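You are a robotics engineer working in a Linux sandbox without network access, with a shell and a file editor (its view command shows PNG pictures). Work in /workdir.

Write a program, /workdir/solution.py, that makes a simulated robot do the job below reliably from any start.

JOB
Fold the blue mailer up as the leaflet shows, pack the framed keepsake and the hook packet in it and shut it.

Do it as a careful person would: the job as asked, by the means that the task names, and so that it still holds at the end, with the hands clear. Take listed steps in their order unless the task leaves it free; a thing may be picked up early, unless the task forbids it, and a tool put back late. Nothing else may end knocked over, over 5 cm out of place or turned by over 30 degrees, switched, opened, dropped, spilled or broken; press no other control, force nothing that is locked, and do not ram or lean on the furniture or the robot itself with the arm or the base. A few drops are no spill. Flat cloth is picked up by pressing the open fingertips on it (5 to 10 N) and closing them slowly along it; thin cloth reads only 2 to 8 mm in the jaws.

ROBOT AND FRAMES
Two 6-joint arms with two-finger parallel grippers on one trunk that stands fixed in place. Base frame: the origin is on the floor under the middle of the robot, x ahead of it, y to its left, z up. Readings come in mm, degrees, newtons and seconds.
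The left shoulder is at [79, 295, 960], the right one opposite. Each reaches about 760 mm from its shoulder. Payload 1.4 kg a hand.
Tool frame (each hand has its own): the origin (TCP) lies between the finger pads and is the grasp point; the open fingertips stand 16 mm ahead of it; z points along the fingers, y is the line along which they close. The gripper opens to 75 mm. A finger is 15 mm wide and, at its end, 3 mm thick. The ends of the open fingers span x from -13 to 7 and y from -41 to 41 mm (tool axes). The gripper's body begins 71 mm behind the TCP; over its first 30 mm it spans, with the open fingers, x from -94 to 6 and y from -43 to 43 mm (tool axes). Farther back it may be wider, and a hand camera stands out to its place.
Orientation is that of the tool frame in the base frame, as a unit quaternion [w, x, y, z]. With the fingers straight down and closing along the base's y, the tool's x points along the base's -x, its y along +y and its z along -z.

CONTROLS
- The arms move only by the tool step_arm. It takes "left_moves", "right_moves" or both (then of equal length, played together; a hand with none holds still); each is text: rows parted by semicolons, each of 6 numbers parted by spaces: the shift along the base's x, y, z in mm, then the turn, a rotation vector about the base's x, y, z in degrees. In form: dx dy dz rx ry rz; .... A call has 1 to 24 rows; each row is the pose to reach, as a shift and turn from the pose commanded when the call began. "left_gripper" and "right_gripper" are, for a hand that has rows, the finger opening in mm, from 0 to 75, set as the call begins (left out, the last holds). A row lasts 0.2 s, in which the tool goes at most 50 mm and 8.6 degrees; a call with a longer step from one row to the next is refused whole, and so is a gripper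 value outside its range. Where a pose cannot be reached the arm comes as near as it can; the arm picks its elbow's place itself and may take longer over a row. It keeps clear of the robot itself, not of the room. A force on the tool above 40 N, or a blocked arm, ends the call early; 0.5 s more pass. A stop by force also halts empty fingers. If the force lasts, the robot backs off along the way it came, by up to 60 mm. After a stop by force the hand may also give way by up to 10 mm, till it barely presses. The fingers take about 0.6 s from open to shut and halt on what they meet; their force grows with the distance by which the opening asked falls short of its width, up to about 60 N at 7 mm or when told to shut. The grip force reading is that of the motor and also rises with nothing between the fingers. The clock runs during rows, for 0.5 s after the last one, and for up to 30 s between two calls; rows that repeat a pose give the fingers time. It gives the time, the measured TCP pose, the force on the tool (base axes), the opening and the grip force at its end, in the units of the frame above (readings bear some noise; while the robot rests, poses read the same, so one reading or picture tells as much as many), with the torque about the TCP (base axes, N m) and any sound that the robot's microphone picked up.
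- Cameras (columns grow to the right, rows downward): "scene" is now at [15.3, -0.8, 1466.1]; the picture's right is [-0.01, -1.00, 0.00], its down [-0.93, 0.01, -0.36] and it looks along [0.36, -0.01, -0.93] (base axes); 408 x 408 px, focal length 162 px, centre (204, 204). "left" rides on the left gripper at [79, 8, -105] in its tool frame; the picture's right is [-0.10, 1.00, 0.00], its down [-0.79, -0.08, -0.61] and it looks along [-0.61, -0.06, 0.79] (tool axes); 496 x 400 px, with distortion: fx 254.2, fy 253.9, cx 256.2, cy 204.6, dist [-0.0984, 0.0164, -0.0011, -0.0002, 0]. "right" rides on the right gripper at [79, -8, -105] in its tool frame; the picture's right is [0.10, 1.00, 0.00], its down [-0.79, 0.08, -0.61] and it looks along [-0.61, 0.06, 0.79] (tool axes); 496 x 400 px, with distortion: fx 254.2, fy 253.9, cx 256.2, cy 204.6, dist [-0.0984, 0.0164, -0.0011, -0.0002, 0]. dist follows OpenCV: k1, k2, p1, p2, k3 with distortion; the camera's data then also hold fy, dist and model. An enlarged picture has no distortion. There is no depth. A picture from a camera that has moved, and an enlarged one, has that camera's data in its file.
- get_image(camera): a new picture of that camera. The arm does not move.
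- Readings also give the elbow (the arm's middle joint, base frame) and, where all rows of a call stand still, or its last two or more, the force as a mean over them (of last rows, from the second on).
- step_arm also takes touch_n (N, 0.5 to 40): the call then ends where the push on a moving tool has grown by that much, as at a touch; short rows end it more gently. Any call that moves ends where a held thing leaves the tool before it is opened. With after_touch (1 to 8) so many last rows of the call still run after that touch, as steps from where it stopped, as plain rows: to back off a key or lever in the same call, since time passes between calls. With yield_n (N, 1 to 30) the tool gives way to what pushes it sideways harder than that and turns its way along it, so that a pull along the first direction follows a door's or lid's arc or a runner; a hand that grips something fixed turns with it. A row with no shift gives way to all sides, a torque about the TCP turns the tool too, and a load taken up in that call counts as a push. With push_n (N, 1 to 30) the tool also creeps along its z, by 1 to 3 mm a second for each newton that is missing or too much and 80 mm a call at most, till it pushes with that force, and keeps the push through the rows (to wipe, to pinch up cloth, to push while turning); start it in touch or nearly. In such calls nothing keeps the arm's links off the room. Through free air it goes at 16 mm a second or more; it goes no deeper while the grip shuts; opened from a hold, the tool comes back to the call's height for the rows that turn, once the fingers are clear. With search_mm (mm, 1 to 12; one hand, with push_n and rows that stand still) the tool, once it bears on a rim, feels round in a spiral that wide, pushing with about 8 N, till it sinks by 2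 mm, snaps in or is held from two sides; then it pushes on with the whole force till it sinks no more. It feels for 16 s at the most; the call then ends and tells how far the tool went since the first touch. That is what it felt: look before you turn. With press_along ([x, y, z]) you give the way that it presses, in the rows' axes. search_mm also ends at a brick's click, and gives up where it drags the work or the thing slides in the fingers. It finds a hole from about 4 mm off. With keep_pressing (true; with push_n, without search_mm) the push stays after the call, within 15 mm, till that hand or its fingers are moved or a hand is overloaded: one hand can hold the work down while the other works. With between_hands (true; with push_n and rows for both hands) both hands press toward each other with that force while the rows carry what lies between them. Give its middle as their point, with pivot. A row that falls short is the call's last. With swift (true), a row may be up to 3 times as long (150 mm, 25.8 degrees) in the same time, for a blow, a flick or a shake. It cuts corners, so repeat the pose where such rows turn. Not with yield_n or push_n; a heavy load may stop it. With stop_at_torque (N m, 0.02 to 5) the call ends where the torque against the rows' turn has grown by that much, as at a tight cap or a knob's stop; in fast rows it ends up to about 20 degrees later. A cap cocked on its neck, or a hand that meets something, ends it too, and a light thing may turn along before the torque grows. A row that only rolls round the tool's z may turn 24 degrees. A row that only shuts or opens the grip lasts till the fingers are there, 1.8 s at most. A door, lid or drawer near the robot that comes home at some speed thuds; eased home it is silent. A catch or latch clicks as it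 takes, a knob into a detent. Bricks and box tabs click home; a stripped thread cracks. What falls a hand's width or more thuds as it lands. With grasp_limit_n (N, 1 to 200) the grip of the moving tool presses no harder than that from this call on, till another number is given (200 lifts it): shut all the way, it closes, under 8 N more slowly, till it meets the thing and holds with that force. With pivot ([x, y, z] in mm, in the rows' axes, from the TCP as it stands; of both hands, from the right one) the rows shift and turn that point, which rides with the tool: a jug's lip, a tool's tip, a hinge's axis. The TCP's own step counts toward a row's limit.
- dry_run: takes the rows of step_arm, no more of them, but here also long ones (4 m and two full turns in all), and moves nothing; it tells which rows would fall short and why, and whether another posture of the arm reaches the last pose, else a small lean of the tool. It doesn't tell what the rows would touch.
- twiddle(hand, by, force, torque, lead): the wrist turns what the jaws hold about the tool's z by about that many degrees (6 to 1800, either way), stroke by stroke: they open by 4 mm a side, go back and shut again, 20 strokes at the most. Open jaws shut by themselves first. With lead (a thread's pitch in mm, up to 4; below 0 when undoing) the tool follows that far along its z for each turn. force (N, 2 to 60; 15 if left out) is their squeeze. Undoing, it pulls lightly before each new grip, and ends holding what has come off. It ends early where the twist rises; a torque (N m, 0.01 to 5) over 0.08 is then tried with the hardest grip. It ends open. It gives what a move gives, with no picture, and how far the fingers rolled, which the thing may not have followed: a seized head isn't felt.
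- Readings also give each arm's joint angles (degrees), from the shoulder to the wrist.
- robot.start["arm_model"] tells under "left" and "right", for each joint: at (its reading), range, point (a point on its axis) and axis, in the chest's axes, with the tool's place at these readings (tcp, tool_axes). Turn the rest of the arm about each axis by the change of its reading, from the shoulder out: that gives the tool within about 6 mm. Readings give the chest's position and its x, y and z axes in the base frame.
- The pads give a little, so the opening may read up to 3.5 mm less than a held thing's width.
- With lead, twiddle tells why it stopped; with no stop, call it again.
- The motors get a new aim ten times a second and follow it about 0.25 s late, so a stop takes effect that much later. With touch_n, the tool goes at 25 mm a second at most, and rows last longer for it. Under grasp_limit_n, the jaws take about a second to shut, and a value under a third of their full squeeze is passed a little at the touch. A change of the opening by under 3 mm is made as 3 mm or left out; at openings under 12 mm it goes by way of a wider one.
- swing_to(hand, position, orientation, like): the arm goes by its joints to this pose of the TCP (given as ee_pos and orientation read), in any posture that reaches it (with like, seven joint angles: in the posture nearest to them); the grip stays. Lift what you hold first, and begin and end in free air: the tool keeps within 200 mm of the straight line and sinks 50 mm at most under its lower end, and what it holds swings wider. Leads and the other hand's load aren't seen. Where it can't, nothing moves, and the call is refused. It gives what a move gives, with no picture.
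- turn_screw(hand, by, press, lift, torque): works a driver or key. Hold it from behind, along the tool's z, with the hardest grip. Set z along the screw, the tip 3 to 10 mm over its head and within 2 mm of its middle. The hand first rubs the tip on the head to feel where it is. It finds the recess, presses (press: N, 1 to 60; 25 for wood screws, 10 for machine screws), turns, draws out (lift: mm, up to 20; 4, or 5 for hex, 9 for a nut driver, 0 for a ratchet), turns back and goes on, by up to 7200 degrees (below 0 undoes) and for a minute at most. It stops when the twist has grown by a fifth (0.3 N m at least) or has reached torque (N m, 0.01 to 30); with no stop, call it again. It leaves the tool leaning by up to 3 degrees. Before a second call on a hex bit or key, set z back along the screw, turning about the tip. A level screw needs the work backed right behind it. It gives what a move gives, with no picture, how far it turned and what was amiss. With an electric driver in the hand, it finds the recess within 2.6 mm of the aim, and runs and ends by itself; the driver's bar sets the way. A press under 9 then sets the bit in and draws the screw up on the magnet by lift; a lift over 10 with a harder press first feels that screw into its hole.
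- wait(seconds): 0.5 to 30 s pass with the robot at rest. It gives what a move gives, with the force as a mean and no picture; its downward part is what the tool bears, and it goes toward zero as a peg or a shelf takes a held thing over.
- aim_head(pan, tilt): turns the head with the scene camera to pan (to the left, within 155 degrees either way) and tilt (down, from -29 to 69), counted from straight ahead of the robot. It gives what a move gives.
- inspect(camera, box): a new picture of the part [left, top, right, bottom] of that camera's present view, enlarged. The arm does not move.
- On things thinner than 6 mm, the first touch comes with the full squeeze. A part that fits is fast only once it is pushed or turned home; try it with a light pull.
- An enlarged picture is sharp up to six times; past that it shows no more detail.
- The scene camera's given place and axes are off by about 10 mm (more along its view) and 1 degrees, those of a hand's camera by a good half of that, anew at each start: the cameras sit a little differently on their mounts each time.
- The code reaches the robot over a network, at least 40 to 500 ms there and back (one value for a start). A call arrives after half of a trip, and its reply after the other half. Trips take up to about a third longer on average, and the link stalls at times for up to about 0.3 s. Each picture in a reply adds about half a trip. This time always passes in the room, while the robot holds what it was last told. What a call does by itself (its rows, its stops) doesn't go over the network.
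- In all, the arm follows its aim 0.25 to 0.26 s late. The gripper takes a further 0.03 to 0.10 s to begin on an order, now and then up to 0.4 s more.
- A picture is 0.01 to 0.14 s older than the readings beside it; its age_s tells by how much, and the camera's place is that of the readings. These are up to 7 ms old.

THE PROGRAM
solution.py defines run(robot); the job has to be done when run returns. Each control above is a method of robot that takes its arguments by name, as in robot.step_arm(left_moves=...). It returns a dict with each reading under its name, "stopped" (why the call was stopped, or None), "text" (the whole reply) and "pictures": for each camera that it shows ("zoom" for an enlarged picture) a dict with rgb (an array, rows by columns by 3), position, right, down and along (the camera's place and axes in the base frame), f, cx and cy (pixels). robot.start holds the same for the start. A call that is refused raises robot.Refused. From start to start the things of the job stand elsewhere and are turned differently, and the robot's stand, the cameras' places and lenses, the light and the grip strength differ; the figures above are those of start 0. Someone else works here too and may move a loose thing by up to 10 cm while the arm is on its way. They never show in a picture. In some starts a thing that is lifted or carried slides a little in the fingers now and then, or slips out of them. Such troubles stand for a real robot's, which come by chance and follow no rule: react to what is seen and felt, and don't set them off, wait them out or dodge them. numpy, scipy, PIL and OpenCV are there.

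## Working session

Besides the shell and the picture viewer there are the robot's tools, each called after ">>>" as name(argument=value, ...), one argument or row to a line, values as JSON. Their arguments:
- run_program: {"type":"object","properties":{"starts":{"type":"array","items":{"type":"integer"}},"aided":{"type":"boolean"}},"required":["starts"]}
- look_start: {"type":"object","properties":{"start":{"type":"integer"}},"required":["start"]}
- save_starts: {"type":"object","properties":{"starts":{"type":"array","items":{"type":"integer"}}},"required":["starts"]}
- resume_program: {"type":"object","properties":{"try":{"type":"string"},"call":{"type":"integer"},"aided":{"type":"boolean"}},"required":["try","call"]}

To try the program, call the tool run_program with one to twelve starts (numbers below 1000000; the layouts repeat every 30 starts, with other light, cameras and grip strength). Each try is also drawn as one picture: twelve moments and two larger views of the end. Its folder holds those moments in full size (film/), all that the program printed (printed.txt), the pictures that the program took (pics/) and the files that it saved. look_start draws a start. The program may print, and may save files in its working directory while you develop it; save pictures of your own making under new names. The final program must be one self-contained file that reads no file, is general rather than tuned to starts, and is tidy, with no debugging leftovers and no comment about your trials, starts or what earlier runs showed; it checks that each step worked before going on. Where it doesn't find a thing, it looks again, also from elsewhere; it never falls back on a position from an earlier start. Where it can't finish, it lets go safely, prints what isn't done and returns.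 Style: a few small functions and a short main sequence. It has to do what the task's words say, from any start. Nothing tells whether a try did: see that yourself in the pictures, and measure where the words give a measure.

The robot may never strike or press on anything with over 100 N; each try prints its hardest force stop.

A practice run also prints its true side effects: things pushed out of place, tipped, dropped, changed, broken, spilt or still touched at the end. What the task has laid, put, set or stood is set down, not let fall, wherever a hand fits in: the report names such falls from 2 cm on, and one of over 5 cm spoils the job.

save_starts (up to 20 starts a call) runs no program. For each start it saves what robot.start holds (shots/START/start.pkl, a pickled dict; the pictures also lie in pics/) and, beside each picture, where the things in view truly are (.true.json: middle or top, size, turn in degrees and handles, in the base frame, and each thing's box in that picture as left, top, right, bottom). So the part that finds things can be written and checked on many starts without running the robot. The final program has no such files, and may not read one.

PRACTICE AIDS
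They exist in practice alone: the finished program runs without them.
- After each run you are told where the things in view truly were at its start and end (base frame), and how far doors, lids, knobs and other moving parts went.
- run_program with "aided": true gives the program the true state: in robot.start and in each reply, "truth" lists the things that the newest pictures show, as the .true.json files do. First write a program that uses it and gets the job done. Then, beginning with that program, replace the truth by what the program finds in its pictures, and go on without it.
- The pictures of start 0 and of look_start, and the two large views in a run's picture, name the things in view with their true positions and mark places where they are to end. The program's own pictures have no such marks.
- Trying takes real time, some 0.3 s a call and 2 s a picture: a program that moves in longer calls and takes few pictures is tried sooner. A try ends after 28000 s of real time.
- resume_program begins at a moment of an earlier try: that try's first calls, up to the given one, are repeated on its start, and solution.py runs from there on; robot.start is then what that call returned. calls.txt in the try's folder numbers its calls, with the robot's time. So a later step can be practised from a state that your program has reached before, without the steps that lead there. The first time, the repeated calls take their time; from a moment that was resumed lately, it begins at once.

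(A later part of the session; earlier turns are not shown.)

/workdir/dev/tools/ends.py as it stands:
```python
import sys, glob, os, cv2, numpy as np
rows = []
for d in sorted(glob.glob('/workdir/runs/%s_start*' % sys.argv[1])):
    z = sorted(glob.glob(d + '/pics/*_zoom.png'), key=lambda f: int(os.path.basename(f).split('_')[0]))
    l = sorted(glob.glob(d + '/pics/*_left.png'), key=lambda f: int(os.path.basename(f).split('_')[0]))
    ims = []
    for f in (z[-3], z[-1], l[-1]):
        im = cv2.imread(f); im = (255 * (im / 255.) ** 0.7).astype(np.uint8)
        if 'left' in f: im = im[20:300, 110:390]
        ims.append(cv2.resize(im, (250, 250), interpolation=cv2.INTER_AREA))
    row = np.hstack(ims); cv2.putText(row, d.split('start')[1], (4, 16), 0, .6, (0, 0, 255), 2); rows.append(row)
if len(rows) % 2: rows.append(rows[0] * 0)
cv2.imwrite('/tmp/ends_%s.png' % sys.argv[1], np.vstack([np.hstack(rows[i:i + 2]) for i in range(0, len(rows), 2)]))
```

View /tmp/ends_094.png

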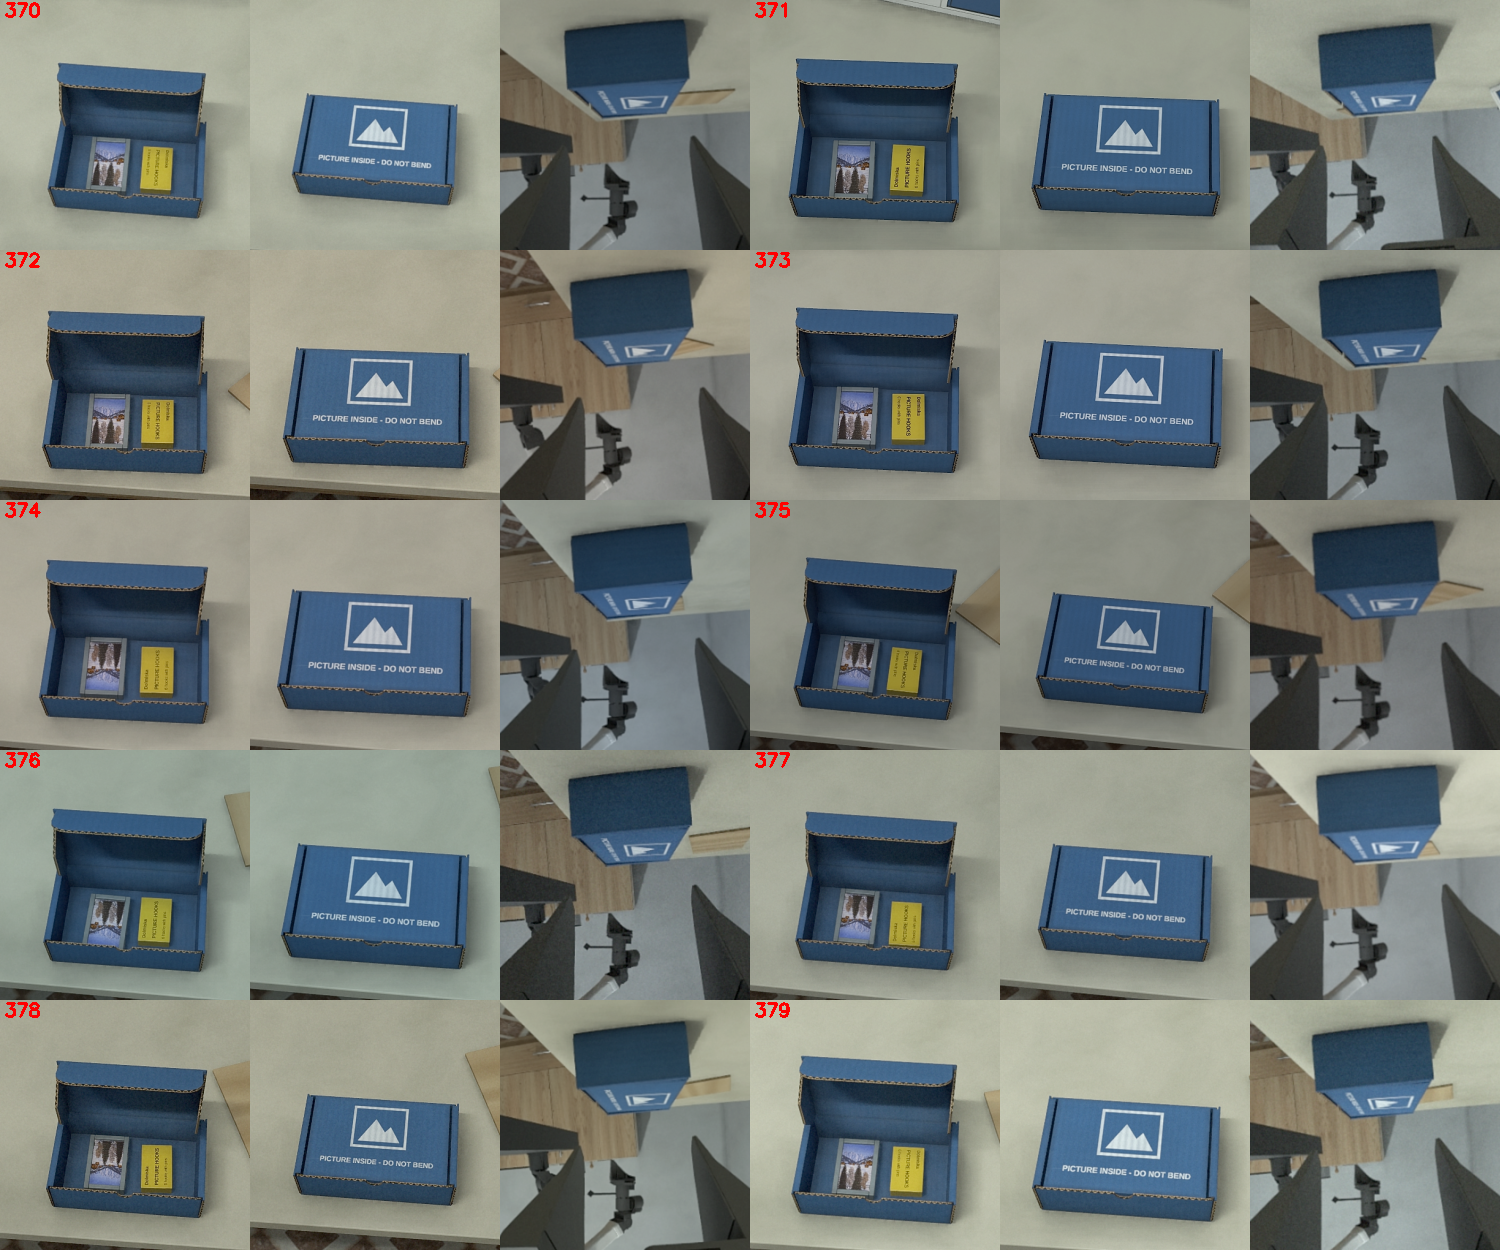

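>>> run_program(
  starts=[380,381,382,383,384,385,386,387,388,389],
)

```text
start 380: the program ran to its end; ended at 1539 s after 584 calls; force stops 0; side effects: none; picture: runs/095_start380/film.png
truly, at the start (base frame, mm): blue mailer middle [367.0, 147.0, 741.0], turned -87.0 degrees; framed keepsake middle [489.0, -318.0, 754.0], turned 166.0 degrees; blue mailer inside top [371.0, 148.0, 743.0], turned -87.0 degrees; hook packet middle [523.0, -218.0, 754.0], turned 157.0 degrees; blue mailer front wall middle [275.0, 142.0, 741.0], turned to 0.0 degrees (shut 90.0, open 0.0); blue mailer right front ear middle [283.0, 15.0, 741.0], turned to -0.0 degrees (shut 90.0, open 0.0); blue mailer right outer wall middle [374.0, 14.0, 741.0], turned to 0.0 degrees (shut 90.0, open 0.0); blue mailer left front ear middle [269.0, 269.0, 741.0], turned to -0.0 degrees (shut 90.0, open 0.0); blue mailer back wall middle [459.0, 153.0, 741.0], turned to -0.0 degrees (shut 90.0, open 0.0); blue mailer right wall top middle [376.0, -20.0, 741.0], turned to 0.0 degrees (shut 90.0, open 0.0); blue mailer left outer wall middle [359.0, 281.0, 741.0], turned to 0.0 degrees (shut 90.0, open 0.0); blue mailer right back ear middle [465.0, 25.0, 741.0], turned to 0.0 degrees (shut 90.0, open 0.0); blue mailer right inner wall middle [378.0, -53.0, 741.0], turned to 0.0 degrees (shut 90.0, open 0.0); blue mailer left wall top middle [357.0, 315.0, 741.0], turned to 0.0 degrees (shut 90.0, open 0.0); blue mailer left back ear middle [450.0, 280.0, 741.0], turned to 0.0 degrees (shut 90.0, open 0.0); blue mailer left inner wall middle [355.0, 348.0, 741.0], turned to 0.0 degrees (shut 90.0, open 0.0)
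truly, at the end (base frame, mm): goods board middle [504.0, -275.0, 743.0], turned 162.0 degrees; blue mailer left wall top middle [402.0, 161.0, 803.0], turned to 90.2 degrees (shut 90.0, open 0.0); blue mailer left outer wall middle [402.0, 165.0, 772.0], turned to 89.5 degrees (shut 90.0, open 0.0); blue mailer left inner wall middle [402.0, 157.0, 772.0], turned to 89.1 degrees (shut 90.0, open 0.0); blue mailer left lid wing middle [403.0, 152.0, 778.0], turned to 91.9 degrees (shut 90.0, open 0.0)
truly, parts that move: blue mailer front wall turns from 90 (shut) to 0 (open) degrees: 0 at the start, 0 to 144.1 on the way, 89.4 at the end; blue mailer right front ear turns from 90 (shut) to 0 (open) degrees: -0 at the start, -21.5 to 144.2 on the way, 89.5 at the end; blue mailer right outer wall turns from 90 (shut) to 0 (open) degrees: 0 at the start, 0 to 90.5 on the way, 89.6 at the end; blue mailer left front ear turns from 90 (shut) to 0 (open) degrees: -0 at the start, -21.5 to 144.8 on the way, 89.5 at the end; blue mailer back wall turns from 90 (shut) to 0 (open) degrees: -0 at the start, -0.2 to 144.1 on the way, 90.7 at the end; blue mailer right wall top turns from 90 (shut) to 0 (open) degrees: 0 at the start, 0 to 98.5 on the way, 92.8 at the end; blue mailer left outer wall turns from 90 (shut) to 0 (open) degrees: 0 at the start, 0 to 90.4 on the way, 89.5 at the end; blue mailer right back ear turns from 90 (shut) to 0 (open) degrees: 0 at the start, -16.7 to 149 on the way, 89.5 at the end
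Trying again: the hook packet is no longer where it was

start 381: the program ran to its end; ended at 1521 s after 675 calls; force stops 0; side effects: none; picture: runs/095_start381/film.png
truly, at the start (base frame, mm): blue mailer middle [328.0, 28.0, 741.0], turned -108.0 degrees; framed keepsake middle [469.0, -239.0, 754.0], turned 10.0 degrees; blue mailer inside top [332.0, 27.0, 743.0], turned -108.0 degrees; hook packet middle [480.0, -344.0, 754.0], turned 1.0 degrees; blue mailer front wall middle [241.0, 57.0, 741.0], turned to 0.0 degrees (shut 90.0, open 0.0); blue mailer left front ear middle [282.0, 177.0, 741.0], turned to -0.0 degrees (shut 90.0, open 0.0); blue mailer left outer wall middle [370.0, 155.0, 741.0], turned to 0.0 degrees (shut 90.0, open 0.0); blue mailer right front ear middle [202.0, -65.0, 741.0], turned to -0.0 degrees (shut 90.0, open 0.0); blue mailer back wall middle [416.0, -1.0, 741.0], turned to -0.0 degrees (shut 90.0, open 0.0); blue mailer right outer wall middle [287.0, -99.0, 741.0], turned to 0.0 degrees (shut 90.0, open 0.0); blue mailer left wall top middle [381.0, 188.0, 741.0], turned to 0.0 degrees (shut 90.0, open 0.0); blue mailer left back ear middle [454.0, 121.0, 741.0], turned to 0.0 degrees (shut 90.0, open 0.0); blue mailer right wall top middle [276.0, -131.0, 741.0], turned to 0.0 degrees (shut 90.0, open 0.0); blue mailer left inner wall middle [391.0, 219.0, 741.0], turned to 0.0 degrees (shut 90.0, open 0.0); blue mailer right back ear middle [375.0, -121.0, 741.0], turned to 0.0 degrees (shut 90.0, open 0.0); blue mailer right inner wall middle [266.0, -163.0, 741.0], turned to 0.0 degrees (shut 90.0, open 0.0)
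truly, at the end (base frame, mm): goods board middle [474.0, -284.0, 743.0], turned 6.0 degrees; blue mailer left wall top middle [408.0, 161.0, 802.0], turned to 91.4 degrees (shut 90.0, open 0.0); blue mailer left outer wall middle [408.0, 164.0, 772.0], turned to 89.6 degrees (shut 90.0, open 0.0); blue mailer left inner wall middle [408.0, 157.0, 772.0], turned to 88.0 degrees (shut 90.0, open 0.0); blue mailer left lid wing middle [409.0, 151.0, 778.0], turned to 94.2 degrees (shut 90.0, open 0.0)
truly, parts that move: blue mailer front wall turns from 90 (shut) to 0 (open) degrees: 0 at the start, 0 to 146.7 on the way, 89.4 at the end; blue mailer left front ear turns from 90 (shut) to 0 (open) degrees: -0 at the start, -27.9 to 143.9 on the way, 89.5 at the end; blue mailer left outer wall turns from 90 (shut) to 0 (open) degrees: 0 at the start, 0 to 90.4 on the way, 89.6 at the end; blue mailer right front ear turns from 90 (shut) to 0 (open) degrees: -0 at the start, -27.9 to 143.7 on the way, 89.5 at the end; blue mailer back wall turns from 90 (shut) to 0 (open) degrees: -0 at the start, -0.1 to 143.9 on the way, 90.7 at the end; blue mailer right outer wall turns from 90 (shut) to 0 (open) degrees: 0 at the start, 0 to 90.5 on the way, 89.5 at the end; blue mailer left wall top turns from 90 (shut) to 0 (open) degrees: 0 at the start, 0 to 99.5 on the way, 91.4 at the end; blue mailer left back ear turns from 90 (shut) to 0 (open) degrees: 0 at the start, -6.9 to 146.2 on the way, 89.5 at the end

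start 382: the program ran to its end; ended at 1524 s after 674 calls; force stops 0; side effects: none; picture: runs/095_start382/film.png
truly, at the start (base frame, mm): blue mailer middle [414.0, 246.0, 741.0], turned -110.0 degrees; framed keepsake middle [422.0, -157.0, 754.0], turned 128.0 degrees; blue mailer inside top [418.0, 244.0, 743.0], turned -110.0 degrees; hook packet middle [510.0, -99.0, 754.0], turned 119.0 degrees; blue mailer front wall middle [328.0, 277.0, 741.0], turned to 0.0 degrees (shut 90.0, open 0.0); blue mailer right front ear middle [286.0, 157.0, 741.0], turned to -0.0 degrees (shut 90.0, open 0.0); blue mailer right outer wall middle [369.0, 120.0, 741.0], turned to 0.0 degrees (shut 90.0, open 0.0); blue mailer left front ear middle [372.0, 396.0, 741.0], turned to -0.0 degrees (shut 90.0, open 0.0); blue mailer right wall top middle [357.0, 88.0, 741.0], turned to 0.0 degrees (shut 90.0, open 0.0); blue mailer left outer wall middle [460.0, 372.0, 741.0], turned to 0.0 degrees (shut 90.0, open 0.0); blue mailer back wall middle [501.0, 214.0, 741.0], turned to -0.0 degrees (shut 90.0, open 0.0); blue mailer right inner wall middle [346.0, 57.0, 741.0], turned to 0.0 degrees (shut 90.0, open 0.0); blue mailer left wall top middle [471.0, 404.0, 741.0], turned to 0.0 degrees (shut 90.0, open 0.0); blue mailer right back ear middle [456.0, 95.0, 741.0], turned to 0.0 degrees (shut 90.0, open 0.0); blue mailer left back ear middle [543.0, 335.0, 741.0], turned to 0.0 degrees (shut 90.0, open 0.0); blue mailer left inner wall middle [483.0, 435.0, 741.0], turned to 0.0 degrees (shut 90.0, open 0.0)
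truly, at the end (base frame, mm): blue mailer middle [409.0, 108.0, 741.0], turned -93.0 degrees; blue mailer left wall top middle [414.0, 208.0, 802.0], turned to 91.9 degrees (shut 90.0, open 0.0); blue mailer left outer wall middle [414.0, 211.0, 772.0], turned to 89.6 degrees (shut 90.0, open 0.0); blue mailer left inner wall middle [414.0, 204.0, 772.0], turned to 87.5 degrees (shut 90.0, open 0.0); blue mailer left lid wing middle [414.0, 199.0, 778.0], turned to 91.4 degrees (shut 90.0, open 0.0); blue mailer front wall middle [348.0, 111.0, 772.0], turned to 89.4 degrees (shut 90.0, open 0.0); blue mailer tuck flap middle [351.0, 111.0, 771.0], turned to 88.1 degrees (shut 90.0, open 0.0); blue mailer lid middle [410.0, 108.0, 800.0], turned to 91.5 degrees (shut 90.0, open 0.0)
truly, parts that move: blue mailer front wall turns from 90 (shut) to 0 (open) degrees: 0 at the start, 0 to 145.2 on the way, 89.4 at the end; blue mailer right front ear turns from 90 (shut) to 0 (open) degrees: -0 at the start, -24.4 to 142.1 on the way, 89.5 at the end; blue mailer right outer wall turns from 90 (shut) to 0 (open) degrees: 0 at the start, 0 to 90.5 on the way, 89.5 at the end; blue mailer left front ear turns from 90 (shut) to 0 (open) degrees: -0 at the start, -24.4 to 147 on the way, 89.5 at the end; blue mailer right wall top turns from 90 (shut) to 0 (open) degrees: 0 at the start, 0 to 98 on the way, 90.6 at the end; blue mailer left outer wall turns from 90 (shut) to 0 (open) degrees: 0 at the start, 0 to 90.4 on the way, 89.6 at the end; blue mailer back wall turns from 90 (shut) to 0 (open) degrees: -0 at the start, -0.3 to 143.5 on the way, 90.7 at the end; blue mailer right inner wall turns from 90 (shut) to 0 (open) degrees: 0 at the start, 0 to 111.2 on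 the way, 88.8 at the end

start 383: the program ran to its end; ended at 1441 s after 616 calls; force stops 0; side effects: none; picture: runs/095_start383/film.png
truly, at the start (base frame, mm): blue mailer middle [456.0, 99.0, 741.0], turned -90.0 degrees; framed keepsake middle [574.0, -291.0, 754.0], turned -35.0 degrees; blue mailer inside top [460.0, 99.0, 743.0], turned -90.0 degrees; hook packet middle [509.0, -373.0, 754.0], turned -44.0 degrees; blue mailer front wall middle [365.0, 98.0, 741.0], turned to 0.0 degrees (shut 90.0, open 0.0); blue mailer left front ear middle [365.0, 226.0, 741.0], turned to 0.0 degrees (shut 90.0, open 0.0); blue mailer right front ear middle [366.0, -29.0, 741.0], turned to 0.0 degrees (shut 90.0, open 0.0); blue mailer left outer wall middle [455.0, 233.0, 741.0], turned to 0.0 degrees (shut 90.0, open 0.0); blue mailer right outer wall middle [457.0, -35.0, 741.0], turned to 0.0 degrees (shut 90.0, open 0.0); blue mailer left wall top middle [455.0, 267.0, 741.0], turned to 0.0 degrees (shut 90.0, open 0.0); blue mailer right wall top middle [457.0, -69.0, 741.0], turned to 0.0 degrees (shut 90.0, open 0.0); blue mailer back wall middle [549.0, 100.0, 741.0], turned to -0.0 degrees (shut 90.0, open 0.0); blue mailer left inner wall middle [455.0, 300.0, 741.0], turned to 0.0 degrees (shut 90.0, open 0.0); blue mailer right inner wall middle [458.0, -102.0, 741.0], turned to 0.0 degrees (shut 90.0, open 0.0); blue mailer left back ear middle [546.0, 227.0, 741.0], turned to 0.0 degrees (shut 90.0, open 0.0); blue mailer right back ear middle [548.0, -28.0, 741.0], turned to 0.0 degrees (shut 90.0, open 0.0)
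truly, at the end (base frame, mm): blue mailer middle [443.0, 60.0, 741.0], turned -89.0 degrees; goods board middle [546.0, -326.0, 743.0], turned -39.0 degrees; blue mailer left wall top middle [442.0, 160.0, 803.0], turned to 90.1 degrees (shut 90.0, open 0.0); blue mailer left outer wall middle [441.0, 164.0, 772.0], turned to 89.5 degrees (shut 90.0, open 0.0); blue mailer left inner wall middle [442.0, 157.0, 772.0], turned to 89.2 degrees (shut 90.0, open 0.0); blue mailer left lid wing middle [442.0, 152.0, 778.0], turned to 90.8 degrees (shut 90.0, open 0.0)
truly, parts that move: blue mailer front wall turns from 90 (shut) to 0 (open) degrees: 0 at the start, 0 to 146.8 on the way, 89.4 at the end; blue mailer left front ear turns from 90 (shut) to 0 (open) degrees: 0 at the start, -27.9 to 145.4 on the way, 89.5 at the end; blue mailer right front ear turns from 90 (shut) to 0 (open) degrees: 0 at the start, -27.9 to 144 on the way, 89.5 at the end; blue mailer left outer wall turns from 90 (shut) to 0 (open) degrees: 0 at the start, 0 to 90.4 on the way, 89.5 at the end; blue mailer right outer wall turns from 90 (shut) to 0 (open) degrees: 0 at the start, -0.6 to 90.4 on the way, 89.6 at the end; blue mailer left wall top turns from 90 (shut) to 0 (open) degrees: 0 at the start, 0 to 99.7 on the way, 90.1 at the end; blue mailer right wall top turns from 90 (shut) to 0 (open) degrees: 0 at the start, 0 to 98.9 on the way, 90.6 at the end; blue mailer back wall turns from 90 (shut) to 0 (open) degrees: -0 at the start, -0.8 to 144.6 on the way, 90.7 at the end

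start 384: the program ran to its end; ended at 1554 s after 622 calls; force stops 0; side effects: none; picture: runs/095_start384/film.png
truly, at the start (base frame, mm): blue mailer middle [342.0, 151.0, 741.0], turned -90.0 degrees; framed keepsake middle [283.0, -235.0, 754.0], turned 120.0 degrees; blue mailer inside top [346.0, 151.0, 743.0], turned -90.0 degrees; hook packet middle [377.0, -189.0, 754.0], turned 111.0 degrees; blue mailer back wall middle [434.0, 152.0, 741.0], turned to -0.0 degrees (shut 90.0, open 0.0); blue mailer right inner wall middle [343.0, -50.0, 741.0], turned to 0.0 degrees (shut 90.0, open 0.0); goods board middle [323.0, -215.0, 743.0], turned 116.0 degrees; blue mailer front wall middle [250.0, 151.0, 741.0], turned to 0.0 degrees (shut 90.0, open 0.0); blue mailer right wall top middle [343.0, -17.0, 741.0], turned to 0.0 degrees (shut 90.0, open 0.0); blue mailer left outer wall middle [340.0, 285.0, 741.0], turned to 0.0 degrees (shut 90.0, open 0.0); blue mailer left back ear middle [431.0, 279.0, 741.0], turned to 0.0 degrees (shut 90.0, open 0.0); blue mailer right outer wall middle [343.0, 17.0, 741.0], turned to 0.0 degrees (shut 90.0, open 0.0); blue mailer left wall top middle [340.0, 319.0, 741.0], turned to 0.0 degrees (shut 90.0, open 0.0); blue mailer left front ear middle [250.0, 278.0, 741.0], turned to -0.0 degrees (shut 90.0, open 0.0); blue mailer right front ear middle [252.0, 23.0, 741.0], turned to -0.0 degrees (shut 90.0, open 0.0); blue mailer right back ear middle [433.0, 25.0, 741.0], turned to 0.0 degrees (shut 90.0, open 0.0)
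truly, at the end (base frame, mm): goods board middle [323.0, -215.0, 743.0], turned 116.0 degrees; blue mailer left wall top middle [408.0, 162.0, 802.0], turned to 91.8 degrees (shut 90.0, open 0.0); blue mailer left outer wall middle [408.0, 165.0, 772.0], turned to 89.6 degrees (shut 90.0, open 0.0); blue mailer left inner wall middle [408.0, 158.0, 772.0], turned to 87.5 degrees (shut 90.0, open 0.0); blue mailer left lid wing middle [409.0, 152.0, 778.0], turned to 93.6 degrees (shut 90.0, open 0.0)
truly, parts that move: blue mailer back wall turns from 90 (shut) to 0 (open) degrees: -0 at the start, -0 to 143.8 on the way, 90.7 at the end; blue mailer right inner wall turns from 90 (shut) to 0 (open) degrees: 0 at the start, 0 to 111.1 on the way, 88.7 at the end; blue mailer front wall turns from 90 (shut) to 0 (open) degrees: 0 at the start, 0 to 144.2 on the way, 89.5 at the end; blue mailer right wall top turns from 90 (shut) to 0 (open) degrees: 0 at the start, 0 to 98.5 on the way, 90.6 at the end; blue mailer left outer wall turns from 90 (shut) to 0 (open) degrees: 0 at the start, 0 to 90.4 on the way, 89.6 at the end; blue mailer left back ear turns from 90 (shut) to 0 (open) degrees: 0 at the start, -6.7 to 141.1 on the way, 89.5 at the end; blue mailer right outer wall turns from 90 (shut) to 0 (open) degrees: 0 at the start, 0 to 90.5 on the way, 89.5 at the end; blue mailer left wall top turns from 90 (shut) to 0 (open) degrees: 0 at the start, 0 to 99.2 on the way, 91.8 at the end
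Trying again: the hook packet is no longer where it was

start 385: the program ran to its end; ended at 1393 s after 631 calls; force stops 0; side effects: none; picture: runs/095_start385/film.png
truly, at the start (base frame, mm): blue mailer middle [447.0, 157.0, 741.0], turned -83.0 degrees; framed keepsake middle [424.0, -161.0, 754.0], turned 90.0 degrees; blue mailer inside top [451.0, 157.0, 743.0], turned -83.0 degrees; hook packet middle [529.0, -169.0, 754.0], turned 81.0 degrees; blue mailer front wall middle [356.0, 145.0, 741.0], turned to 0.0 degrees (shut 90.0, open 0.0); blue mailer right front ear middle [372.0, 19.0, 741.0], turned to -0.0 degrees (shut 90.0, open 0.0); blue mailer left front ear middle [341.0, 272.0, 741.0], turned to -0.0 degrees (shut 90.0, open 0.0); blue mailer right outer wall middle [463.0, 23.0, 741.0], turned to 0.0 degrees (shut 90.0, open 0.0); blue mailer left outer wall middle [430.0, 290.0, 741.0], turned to 0.0 degrees (shut 90.0, open 0.0); blue mailer right wall top middle [467.0, -10.0, 741.0], turned to 0.0 degrees (shut 90.0, open 0.0); blue mailer left wall top middle [426.0, 323.0, 741.0], turned to 0.0 degrees (shut 90.0, open 0.0); blue mailer back wall middle [538.0, 168.0, 741.0], turned to -0.0 degrees (shut 90.0, open 0.0); blue mailer right inner wall middle [471.0, -43.0, 741.0], turned to 0.0 degrees (shut 90.0, open 0.0); blue mailer left inner wall middle [422.0, 356.0, 741.0], turned to 0.0 degrees (shut 90.0, open 0.0); blue mailer right back ear middle [552.0, 41.0, 741.0], turned to 0.0 degrees (shut 90.0, open 0.0); blue mailer left back ear middle [521.0, 294.0, 741.0], turned to 0.0 degrees (shut 90.0, open 0.0)
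truly, at the end (base frame, mm): blue mailer middle [408.0, 93.0, 741.0], turned -92.0 degrees; blue mailer left wall top middle [411.0, 193.0, 803.0], turned to 90.1 degrees (shut 90.0, open 0.0); blue mailer left outer wall middle [411.0, 196.0, 772.0], turned to 89.5 degrees (shut 90.0, open 0.0); blue mailer left inner wall middle [411.0, 189.0, 772.0], turned to 89.2 degrees (shut 90.0, open 0.0); blue mailer left lid wing middle [411.0, 184.0, 778.0], turned to 91.0 degrees (shut 90.0, open 0.0); blue mailer front wall middle [346.0, 94.0, 772.0], turned to 89.4 degrees (shut 90.0, open 0.0); blue mailer tuck flap middle [349.0, 94.0, 771.0], turned to 88.1 degrees (shut 90.0, open 0.0); goods board middle [469.0, -165.0, 743.0], turned 86.0 degrees; blue mailer lid middle [409.0, 93.0, 800.0], turned to 91.5 degrees (shut 90.0, open 0.0)
truly, parts that move: blue mailer front wall turns from 90 (shut) to 0 (open) degrees: 0 at the start, 0 to 143.7 on the way, 89.4 at the end; blue mailer right front ear turns from 90 (shut) to 0 (open) degrees: -0 at the start, -20.3 to 142.5 on the way, 89.5 at the end; blue mailer left front ear turns from 90 (shut) to 0 (open) degrees: -0 at the start, -20.3 to 150.1 on the way, 89.5 at the end; blue mailer right outer wall turns from 90 (shut) to 0 (open) degrees: 0 at the start, -0.5 to 90.5 on the way, 89.5 at the end; blue mailer left outer wall turns from 90 (shut) to 0 (open) degrees: 0 at the start, 0 to 90.4 on the way, 89.5 at the end; blue mailer right wall top turns from 90 (shut) to 0 (open) degrees: 0 at the start, 0 to 98.3 on the way, 90.2 at the end; blue mailer left wall top turns from 90 (shut) to 0 (open) degrees: 0 at the start, 0 to 99.4 on the way, 90.1 at the end; blue mailer back wall turns from 90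 (shut) to 0 (open) degrees: -0 at the start, -2.5 to 144.2 on the way, 90.7 at the end
Trying again: the framed keepsake slipped out of the fingers

start 386: the program ran to its end; ended at 1618 s after 662 calls; force stops 0; side effects: none; picture: runs/095_start386/film.png
truly, at the start (base frame, mm): blue mailer middle [461.0, 68.0, 741.0], turned -56.0 degrees; framed keepsake middle [586.0, -284.0, 754.0], turned -103.0 degrees; blue mailer inside top [465.0, 70.0, 743.0], turned -56.0 degrees; hook packet middle [486.0, -254.0, 754.0], turned -112.0 degrees; blue mailer left inner wall middle [350.0, 235.0, 741.0], turned to 0.0 degrees (shut 90.0, open 0.0); blue mailer left wall top middle [368.0, 207.0, 741.0], turned to 0.0 degrees (shut 90.0, open 0.0); blue mailer left outer wall middle [387.0, 179.0, 741.0], turned to 0.0 degrees (shut 90.0, open 0.0); blue mailer left back ear middle [466.0, 224.0, 741.0], turned to 0.0 degrees (shut 90.0, open 0.0); blue mailer left front ear middle [315.0, 123.0, 741.0], turned to -0.0 degrees (shut 90.0, open 0.0); blue mailer left lid wing middle [551.0, 265.0, 741.0], turned to 0.0 degrees (shut 90.0, open 0.0); goods board middle [543.0, -271.0, 743.0], turned -107.0 degrees
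truly, at the end (base frame, mm): blue mailer middle [406.0, 65.0, 741.0], turned -88.0 degrees; blue mailer left wall top middle [402.0, 166.0, 802.0], turned to 90.9 degrees (shut 90.0, open 0.0); blue mailer left outer wall middle [402.0, 169.0, 772.0], turned to 89.5 degrees (shut 90.0, open 0.0); goods board middle [543.0, -271.0, 743.0], turned -107.0 degrees; blue mailer left inner wall middle [402.0, 162.0, 772.0], turned to 88.4 degrees (shut 90.0, open 0.0); blue mailer left lid wing middle [403.0, 156.0, 778.0], turned to 93.6 degrees (shut 90.0, open 0.0)
truly, parts that move: blue mailer left inner wall turns from 90 (shut) to 0 (open) degrees: 0 at the start, 0 to 109.4 on the way, 88.4 at the end; blue mailer left wall top turns from 90 (shut) to 0 (open) degrees: 0 at the start, 0 to 99.3 on the way, 90.9 at the end; blue mailer left outer wall turns from 90 (shut) to 0 (open) degrees: 0 at the start, 0 to 90.4 on the way, 89.5 at the end; blue mailer left back ear turns from 90 (shut) to 0 (open) degrees: 0 at the start, -18.5 to 147.6 on the way, 89.5 at the end; blue mailer left front ear turns from 90 (shut) to 0 (open) degrees: -0 at the start, -23.5 to 146.1 on the way, 89.5 at the end; blue mailer left lid wing turns from 90 (shut) to 0 (open) degrees: 0 at the start, 0 to 156.9 on the way, 93.6 at the end; blue mailer back wall turns from 90 (shut) to 0 (open) degrees: -0 at the start, -0.4 to 144.1 on the way, 90.7 at the end; blue mailer lid turns from 90 (shut) to 0 (open) degrees: -0 at the start, -13.6 to 91.5 on the way, 91.5 at the end

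start 387: the program ran to its end; ended at 1354 s after 601 calls; force stops 0; side effects: none; picture: runs/095_start387/film.png
truly, at the start (base frame, mm): blue mailer middle [363.0, 113.0, 741.0], turned -93.0 degrees; framed keepsake middle [374.0, -257.0, 754.0], turned -57.0 degrees; blue mailer inside top [367.0, 113.0, 743.0], turned -93.0 degrees; hook packet middle [282.0, -308.0, 754.0], turned -66.0 degrees; goods board middle [335.0, -279.0, 743.0], turned -61.0 degrees; blue mailer right inner wall middle [353.0, -88.0, 741.0], turned to 0.0 degrees (shut 90.0, open 0.0); blue mailer right wall top middle [355.0, -54.0, 741.0], turned to 0.0 degrees (shut 90.0, open 0.0); blue mailer right outer wall middle [357.0, -20.0, 741.0], turned to 0.0 degrees (shut 90.0, open 0.0); blue mailer left inner wall middle [373.0, 314.0, 741.0], turned to 0.0 degrees (shut 90.0, open 0.0); blue mailer right front ear middle [266.0, -9.0, 741.0], turned to -0.0 degrees (shut 90.0, open 0.0); blue mailer left wall top middle [372.0, 281.0, 741.0], turned to 0.0 degrees (shut 90.0, open 0.0); blue mailer right back ear middle [447.0, -18.0, 741.0], turned to 0.0 degrees (shut 90.0, open 0.0); blue mailer left front ear middle [279.0, 245.0, 741.0], turned to -0.0 degrees (shut 90.0, open 0.0); blue mailer left outer wall middle [370.0, 247.0, 741.0], turned to 0.0 degrees (shut 90.0, open 0.0); blue mailer right lid wing middle [541.0, -10.0, 741.0], turned to 0.0 degrees (shut 90.0, open 0.0); blue mailer left back ear middle [460.0, 236.0, 741.0], turned to 0.0 degrees (shut 90.0, open 0.0)
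truly, at the end (base frame, mm): blue mailer middle [402.0, 66.0, 741.0], turned -89.0 degrees; goods board middle [335.0, -279.0, 743.0], turned -61.0 degrees; blue mailer left wall top middle [400.0, 166.0, 802.0], turned to 93.0 degrees (shut 90.0, open 0.0); blue mailer left outer wall middle [400.0, 170.0, 772.0], turned to 89.6 degrees (shut 90.0, open 0.0); blue mailer left inner wall middle [400.0, 163.0, 772.0], turned to 86.4 degrees (shut 90.0, open 0.0); blue mailer left lid wing middle [401.0, 157.0, 778.0], turned to 93.3 degrees (shut 90.0, open 0.0)
truly, parts that move: blue mailer right inner wall turns from 90 (shut) to 0 (open) degrees: 0 at the start, 0 to 110.6 on the way, 88.5 at the end; blue mailer right wall top turns from 90 (shut) to 0 (open) degrees: 0 at the start, 0 to 98.3 on the way, 90.8 at the end; blue mailer right outer wall turns from 90 (shut) to 0 (open) degrees: 0 at the start, 0 to 90.5 on the way, 89.5 at the end; blue mailer left inner wall turns from 90 (shut) to 0 (open) degrees: 0 at the start, 0 to 107.5 on the way, 86.4 at the end; blue mailer right front ear turns from 90 (shut) to 0 (open) degrees: -0 at the start, -23.5 to 142.9 on the way, 89.5 at the end; blue mailer left wall top turns from 90 (shut) to 0 (open) degrees: 0 at the start, 0 to 99.6 on the way, 93 at the end; blue mailer right back ear turns from 90 (shut) to 0 (open) degrees: 0 at the start, -17.5 to 151 on the way, 89.5 at the end; blue mailer left front ear turns from 90 (shut) to 0 (open) degrees: -0 at the start, -23.5 to 146.7 on the way, 89.5 at the end

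start 388: the program ran to its end; ended at 1449 s after 663 calls; force stops 0; side effects: none; picture: runs/095_start388/film.png
truly, at the start (base frame, mm): blue mailer middle [421.0, 211.0, 741.0], turned -67.0 degrees; framed keepsake middle [492.0, -179.0, 754.0], turned -29.0 degrees; blue mailer inside top [425.0, 213.0, 743.0], turned -67.0 degrees; hook packet middle [435.0, -268.0, 754.0], turned -38.0 degrees; blue mailer front wall middle [337.0, 175.0, 741.0], turned to 0.0 degrees (shut 90.0, open 0.0); blue mailer left front ear middle [287.0, 292.0, 741.0], turned to -0.0 degrees (shut 90.0, open 0.0); blue mailer left outer wall middle [368.0, 334.0, 741.0], turned to 0.0 degrees (shut 90.0, open 0.0); blue mailer right front ear middle [388.0, 58.0, 741.0], turned to -0.0 degrees (shut 90.0, open 0.0); blue mailer left wall top middle [354.0, 365.0, 741.0], turned to 0.0 degrees (shut 90.0, open 0.0); blue mailer back wall middle [506.0, 248.0, 741.0], turned to -0.0 degrees (shut 90.0, open 0.0); blue mailer right outer wall middle [474.0, 88.0, 741.0], turned to 0.0 degrees (shut 90.0, open 0.0); blue mailer left inner wall middle [341.0, 396.0, 741.0], turned to 0.0 degrees (shut 90.0, open 0.0); blue mailer left back ear middle [454.0, 364.0, 741.0], turned to 0.0 degrees (shut 90.0, open 0.0); blue mailer right wall top middle [487.0, 57.0, 741.0], turned to 0.0 degrees (shut 90.0, open 0.0); blue mailer right back ear middle [555.0, 130.0, 741.0], turned to 0.0 degrees (shut 90.0, open 0.0); blue mailer right inner wall middle [501.0, 27.0, 741.0], turned to 0.0 degrees (shut 90.0, open 0.0)
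truly, at the end (base frame, mm): blue mailer left wall top middle [403.0, 166.0, 802.0], turned to 91.3 degrees (shut 90.0, open 0.0); blue mailer left outer wall middle [403.0, 170.0, 772.0], turned to 89.6 degrees (shut 90.0, open 0.0); blue mailer left inner wall middle [403.0, 163.0, 772.0], turned to 88.0 degrees (shut 90.0, open 0.0); goods board middle [468.0, -217.0, 743.0], turned -33.0 degrees; blue mailer left lid wing middle [404.0, 157.0, 778.0], turned to 94.4 degrees (shut 90.0, open 0.0)
truly, parts that move: blue mailer front wall turns from 90 (shut) to 0 (open) degrees: 0 at the start, 0 to 146.2 on the way, 89.4 at the end; blue mailer left front ear turns from 90 (shut) to 0 (open) degrees: -0 at the start, -27.5 to 145.9 on the way, 89.5 at the end; blue mailer left outer wall turns from 90 (shut) to 0 (open) degrees: 0 at the start, 0 to 90.4 on the way, 89.6 at the end; blue mailer right front ear turns from 90 (shut) to 0 (open) degrees: -0 at the start, -27.5 to 142.3 on the way, 89.5 at the end; blue mailer left wall top turns from 90 (shut) to 0 (open) degrees: 0 at the start, 0 to 99.2 on the way, 91.3 at the end; blue mailer back wall turns from 90 (shut) to 0 (open) degrees: -0 at the start, -0 to 143.9 on the way, 90.7 at the end; blue mailer right outer wall turns from 90 (shut) to 0 (open) degrees: 0 at the start, 0 to 90.5 on the way, 89.6 at the end; blue mailer left inner wall turns from 90 (shut) to 0 (open) degrees: 0 at the start, 0 to 108 on the way, 88 at the end

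start 389: the program ran to its end; ended at 1381 s after 581 calls; force stops 0; side effects: none; picture: runs/095_start389/film.png
truly, at the start (base frame, mm): blue mailer middle [438.0, 134.0, 741.0], turned -64.0 degrees; framed keepsake middle [507.0, -260.0, 754.0], turned -33.0 degrees; blue mailer inside top [442.0, 135.0, 743.0], turned -64.0 degrees; hook packet middle [443.0, -344.0, 754.0], turned -42.0 degrees; blue mailer front wall middle [356.0, 93.0, 741.0], turned to 0.0 degrees (shut 90.0, open 0.0); blue mailer left front ear middle [301.0, 208.0, 741.0], turned to -0.0 degrees (shut 90.0, open 0.0); blue mailer left outer wall middle [379.0, 254.0, 741.0], turned to 0.0 degrees (shut 90.0, open 0.0); blue mailer right front ear middle [412.0, -21.0, 741.0], turned to -0.0 degrees (shut 90.0, open 0.0); blue mailer left wall top middle [365.0, 285.0, 741.0], turned to 0.0 degrees (shut 90.0, open 0.0); blue mailer left inner wall middle [350.0, 314.0, 741.0], turned to 0.0 degrees (shut 90.0, open 0.0); blue mailer right outer wall middle [497.0, 13.0, 741.0], turned to 0.0 degrees (shut 90.0, open 0.0); blue mailer back wall middle [521.0, 174.0, 741.0], turned to -0.0 degrees (shut 90.0, open 0.0); blue mailer left back ear middle [464.0, 288.0, 741.0], turned to 0.0 degrees (shut 90.0, open 0.0); blue mailer right wall top middle [512.0, -17.0, 741.0], turned to 0.0 degrees (shut 90.0, open 0.0); blue mailer right inner wall middle [526.0, -47.0, 741.0], turned to 0.0 degrees (shut 90.0, open 0.0); blue mailer right back ear middle [575.0, 59.0, 741.0], turned to 0.0 degrees (shut 90.0, open 0.0)
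truly, at the end (base frame, mm): goods board middle [480.0, -296.0, 743.0], turned -37.0 degrees; blue mailer left wall top middle [399.0, 172.0, 802.0], turned to 92.8 degrees (shut 90.0, open 0.0); blue mailer left outer wall middle [399.0, 175.0, 772.0], turned to 89.6 degrees (shut 90.0, open 0.0); blue mailer left inner wall middle [399.0, 168.0, 772.0], turned to 86.5 degrees (shut 90.0, open 0.0); blue mailer left lid wing middle [400.0, 162.0, 778.0], turned to 95.2 degrees (shut 90.0, open 0.0)
truly, parts that move: blue mailer front wall turns from 90 (shut) to 0 (open) degrees: 0 at the start, 0 to 146.9 on the way, 89.4 at the end; blue mailer left front ear turns from 90 (shut) to 0 (open) degrees: -0 at the start, -27.9 to 145.6 on the way, 89.5 at the end; blue mailer left outer wall turns from 90 (shut) to 0 (open) degrees: 0 at the start, 0 to 90.4 on the way, 89.6 at the end; blue mailer right front ear turns from 90 (shut) to 0 (open) degrees: -0 at the start, -27.9 to 144 on the way, 89.5 at the end; blue mailer left wall top turns from 90 (shut) to 0 (open) degrees: 0 at the start, 0 to 99.5 on the way, 92.8 at the end; blue mailer left inner wall turns from 90 (shut) to 0 (open) degrees: 0 at the start, 0 to 107.4 on the way, 86.5 at the end; blue mailer right outer wall turns from 90 (shut) to 0 (open) degrees: 0 at the start, 0 to 90.4 on the way, 89.5 at the end; blue mailer back wall turns from 90 (shut) to 0 (open) degrees: -0 at the start, -0 to 144.1 on the way, 90.7 at the end
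```

```bash
cd /workdir/dev; for d in ../runs/095_*; do echo "$d: $(cat $d/printed.txt | tr '\n' '|')"; done; python3 tools/ends.py 095; md5sum ../solution.py bak/final_d.py
```

```text
../runs/095_start380: Trying again: the hook packet is no longer where it was|
../runs/095_start381: 
../runs/095_start382: 
../runs/095_start383: 
../runs/095_start384: Trying again: the hook packet is no longer where it was|
../runs/095_start385: Trying again: the framed keepsake slipped out of the fingers|
../runs/095_start386: 
../runs/095_start387: 
../runs/095_start388: 
../runs/095_start389: 
e899b181939246516b45477d0427dbe8  ../solution.py
e899b181939246516b45477d0427dbe8  bak/final_d.py
```

View /tmp/ends_095.png

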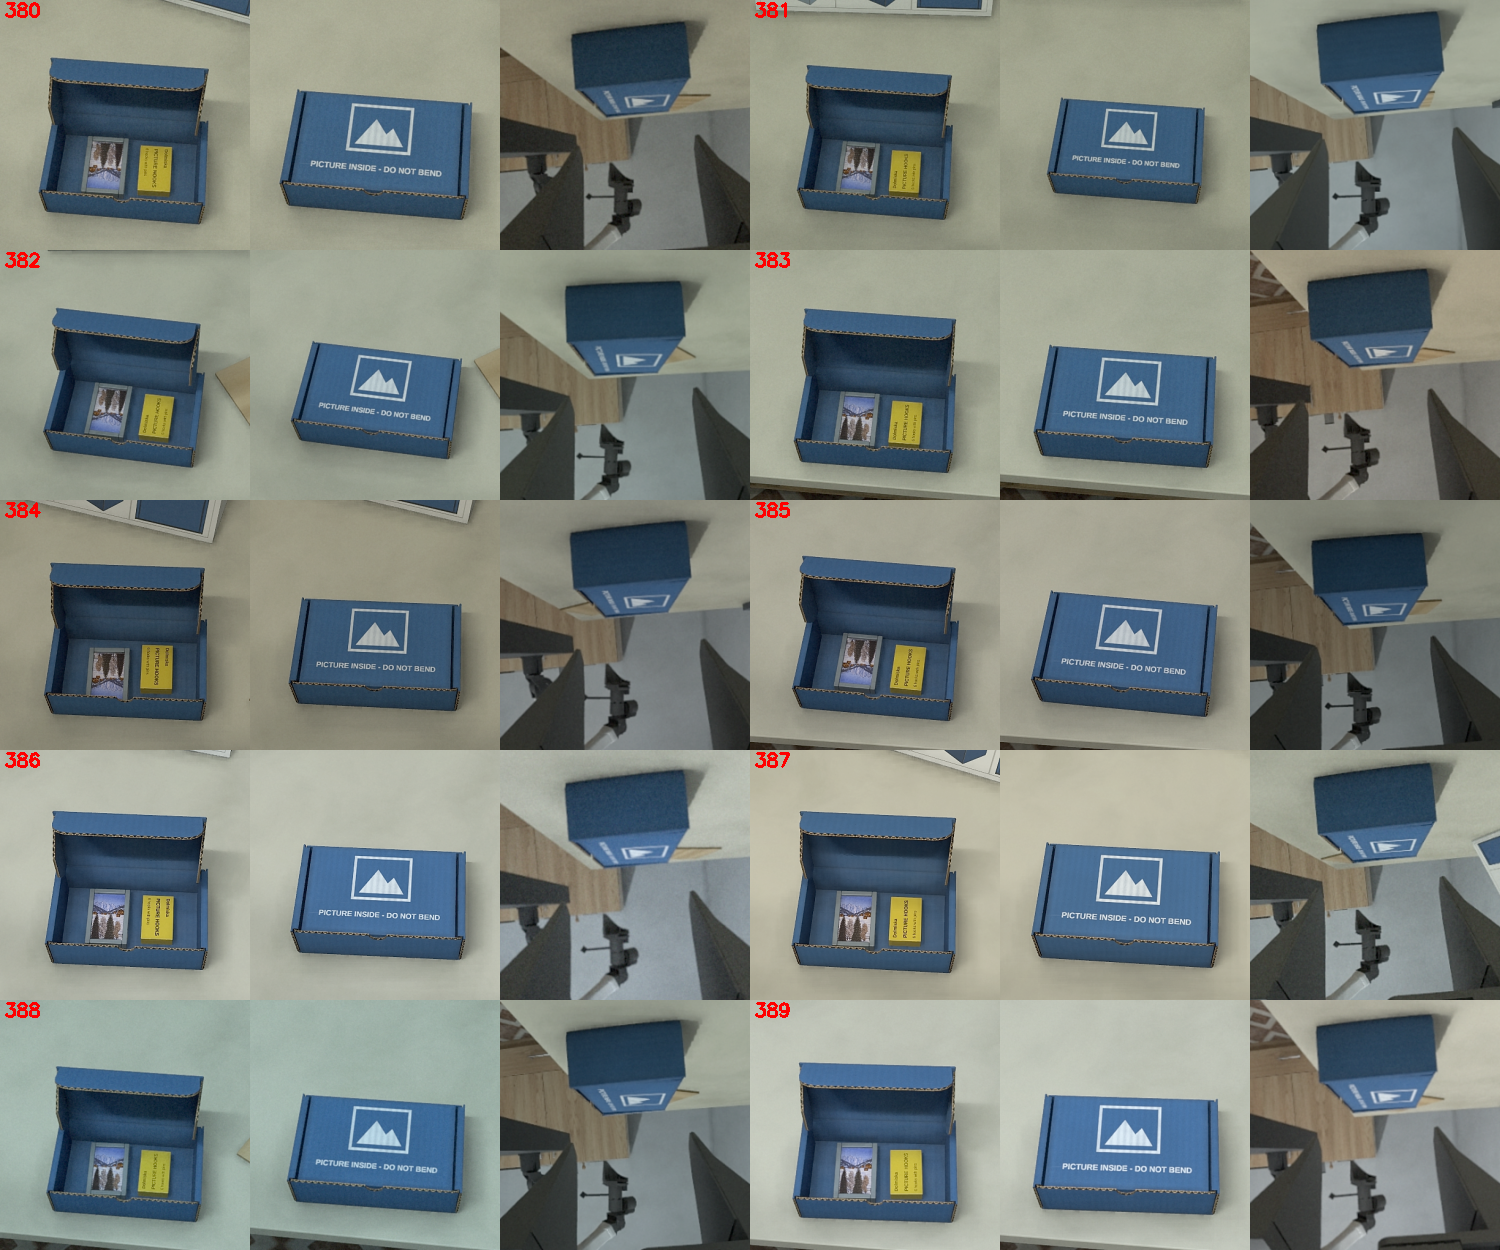

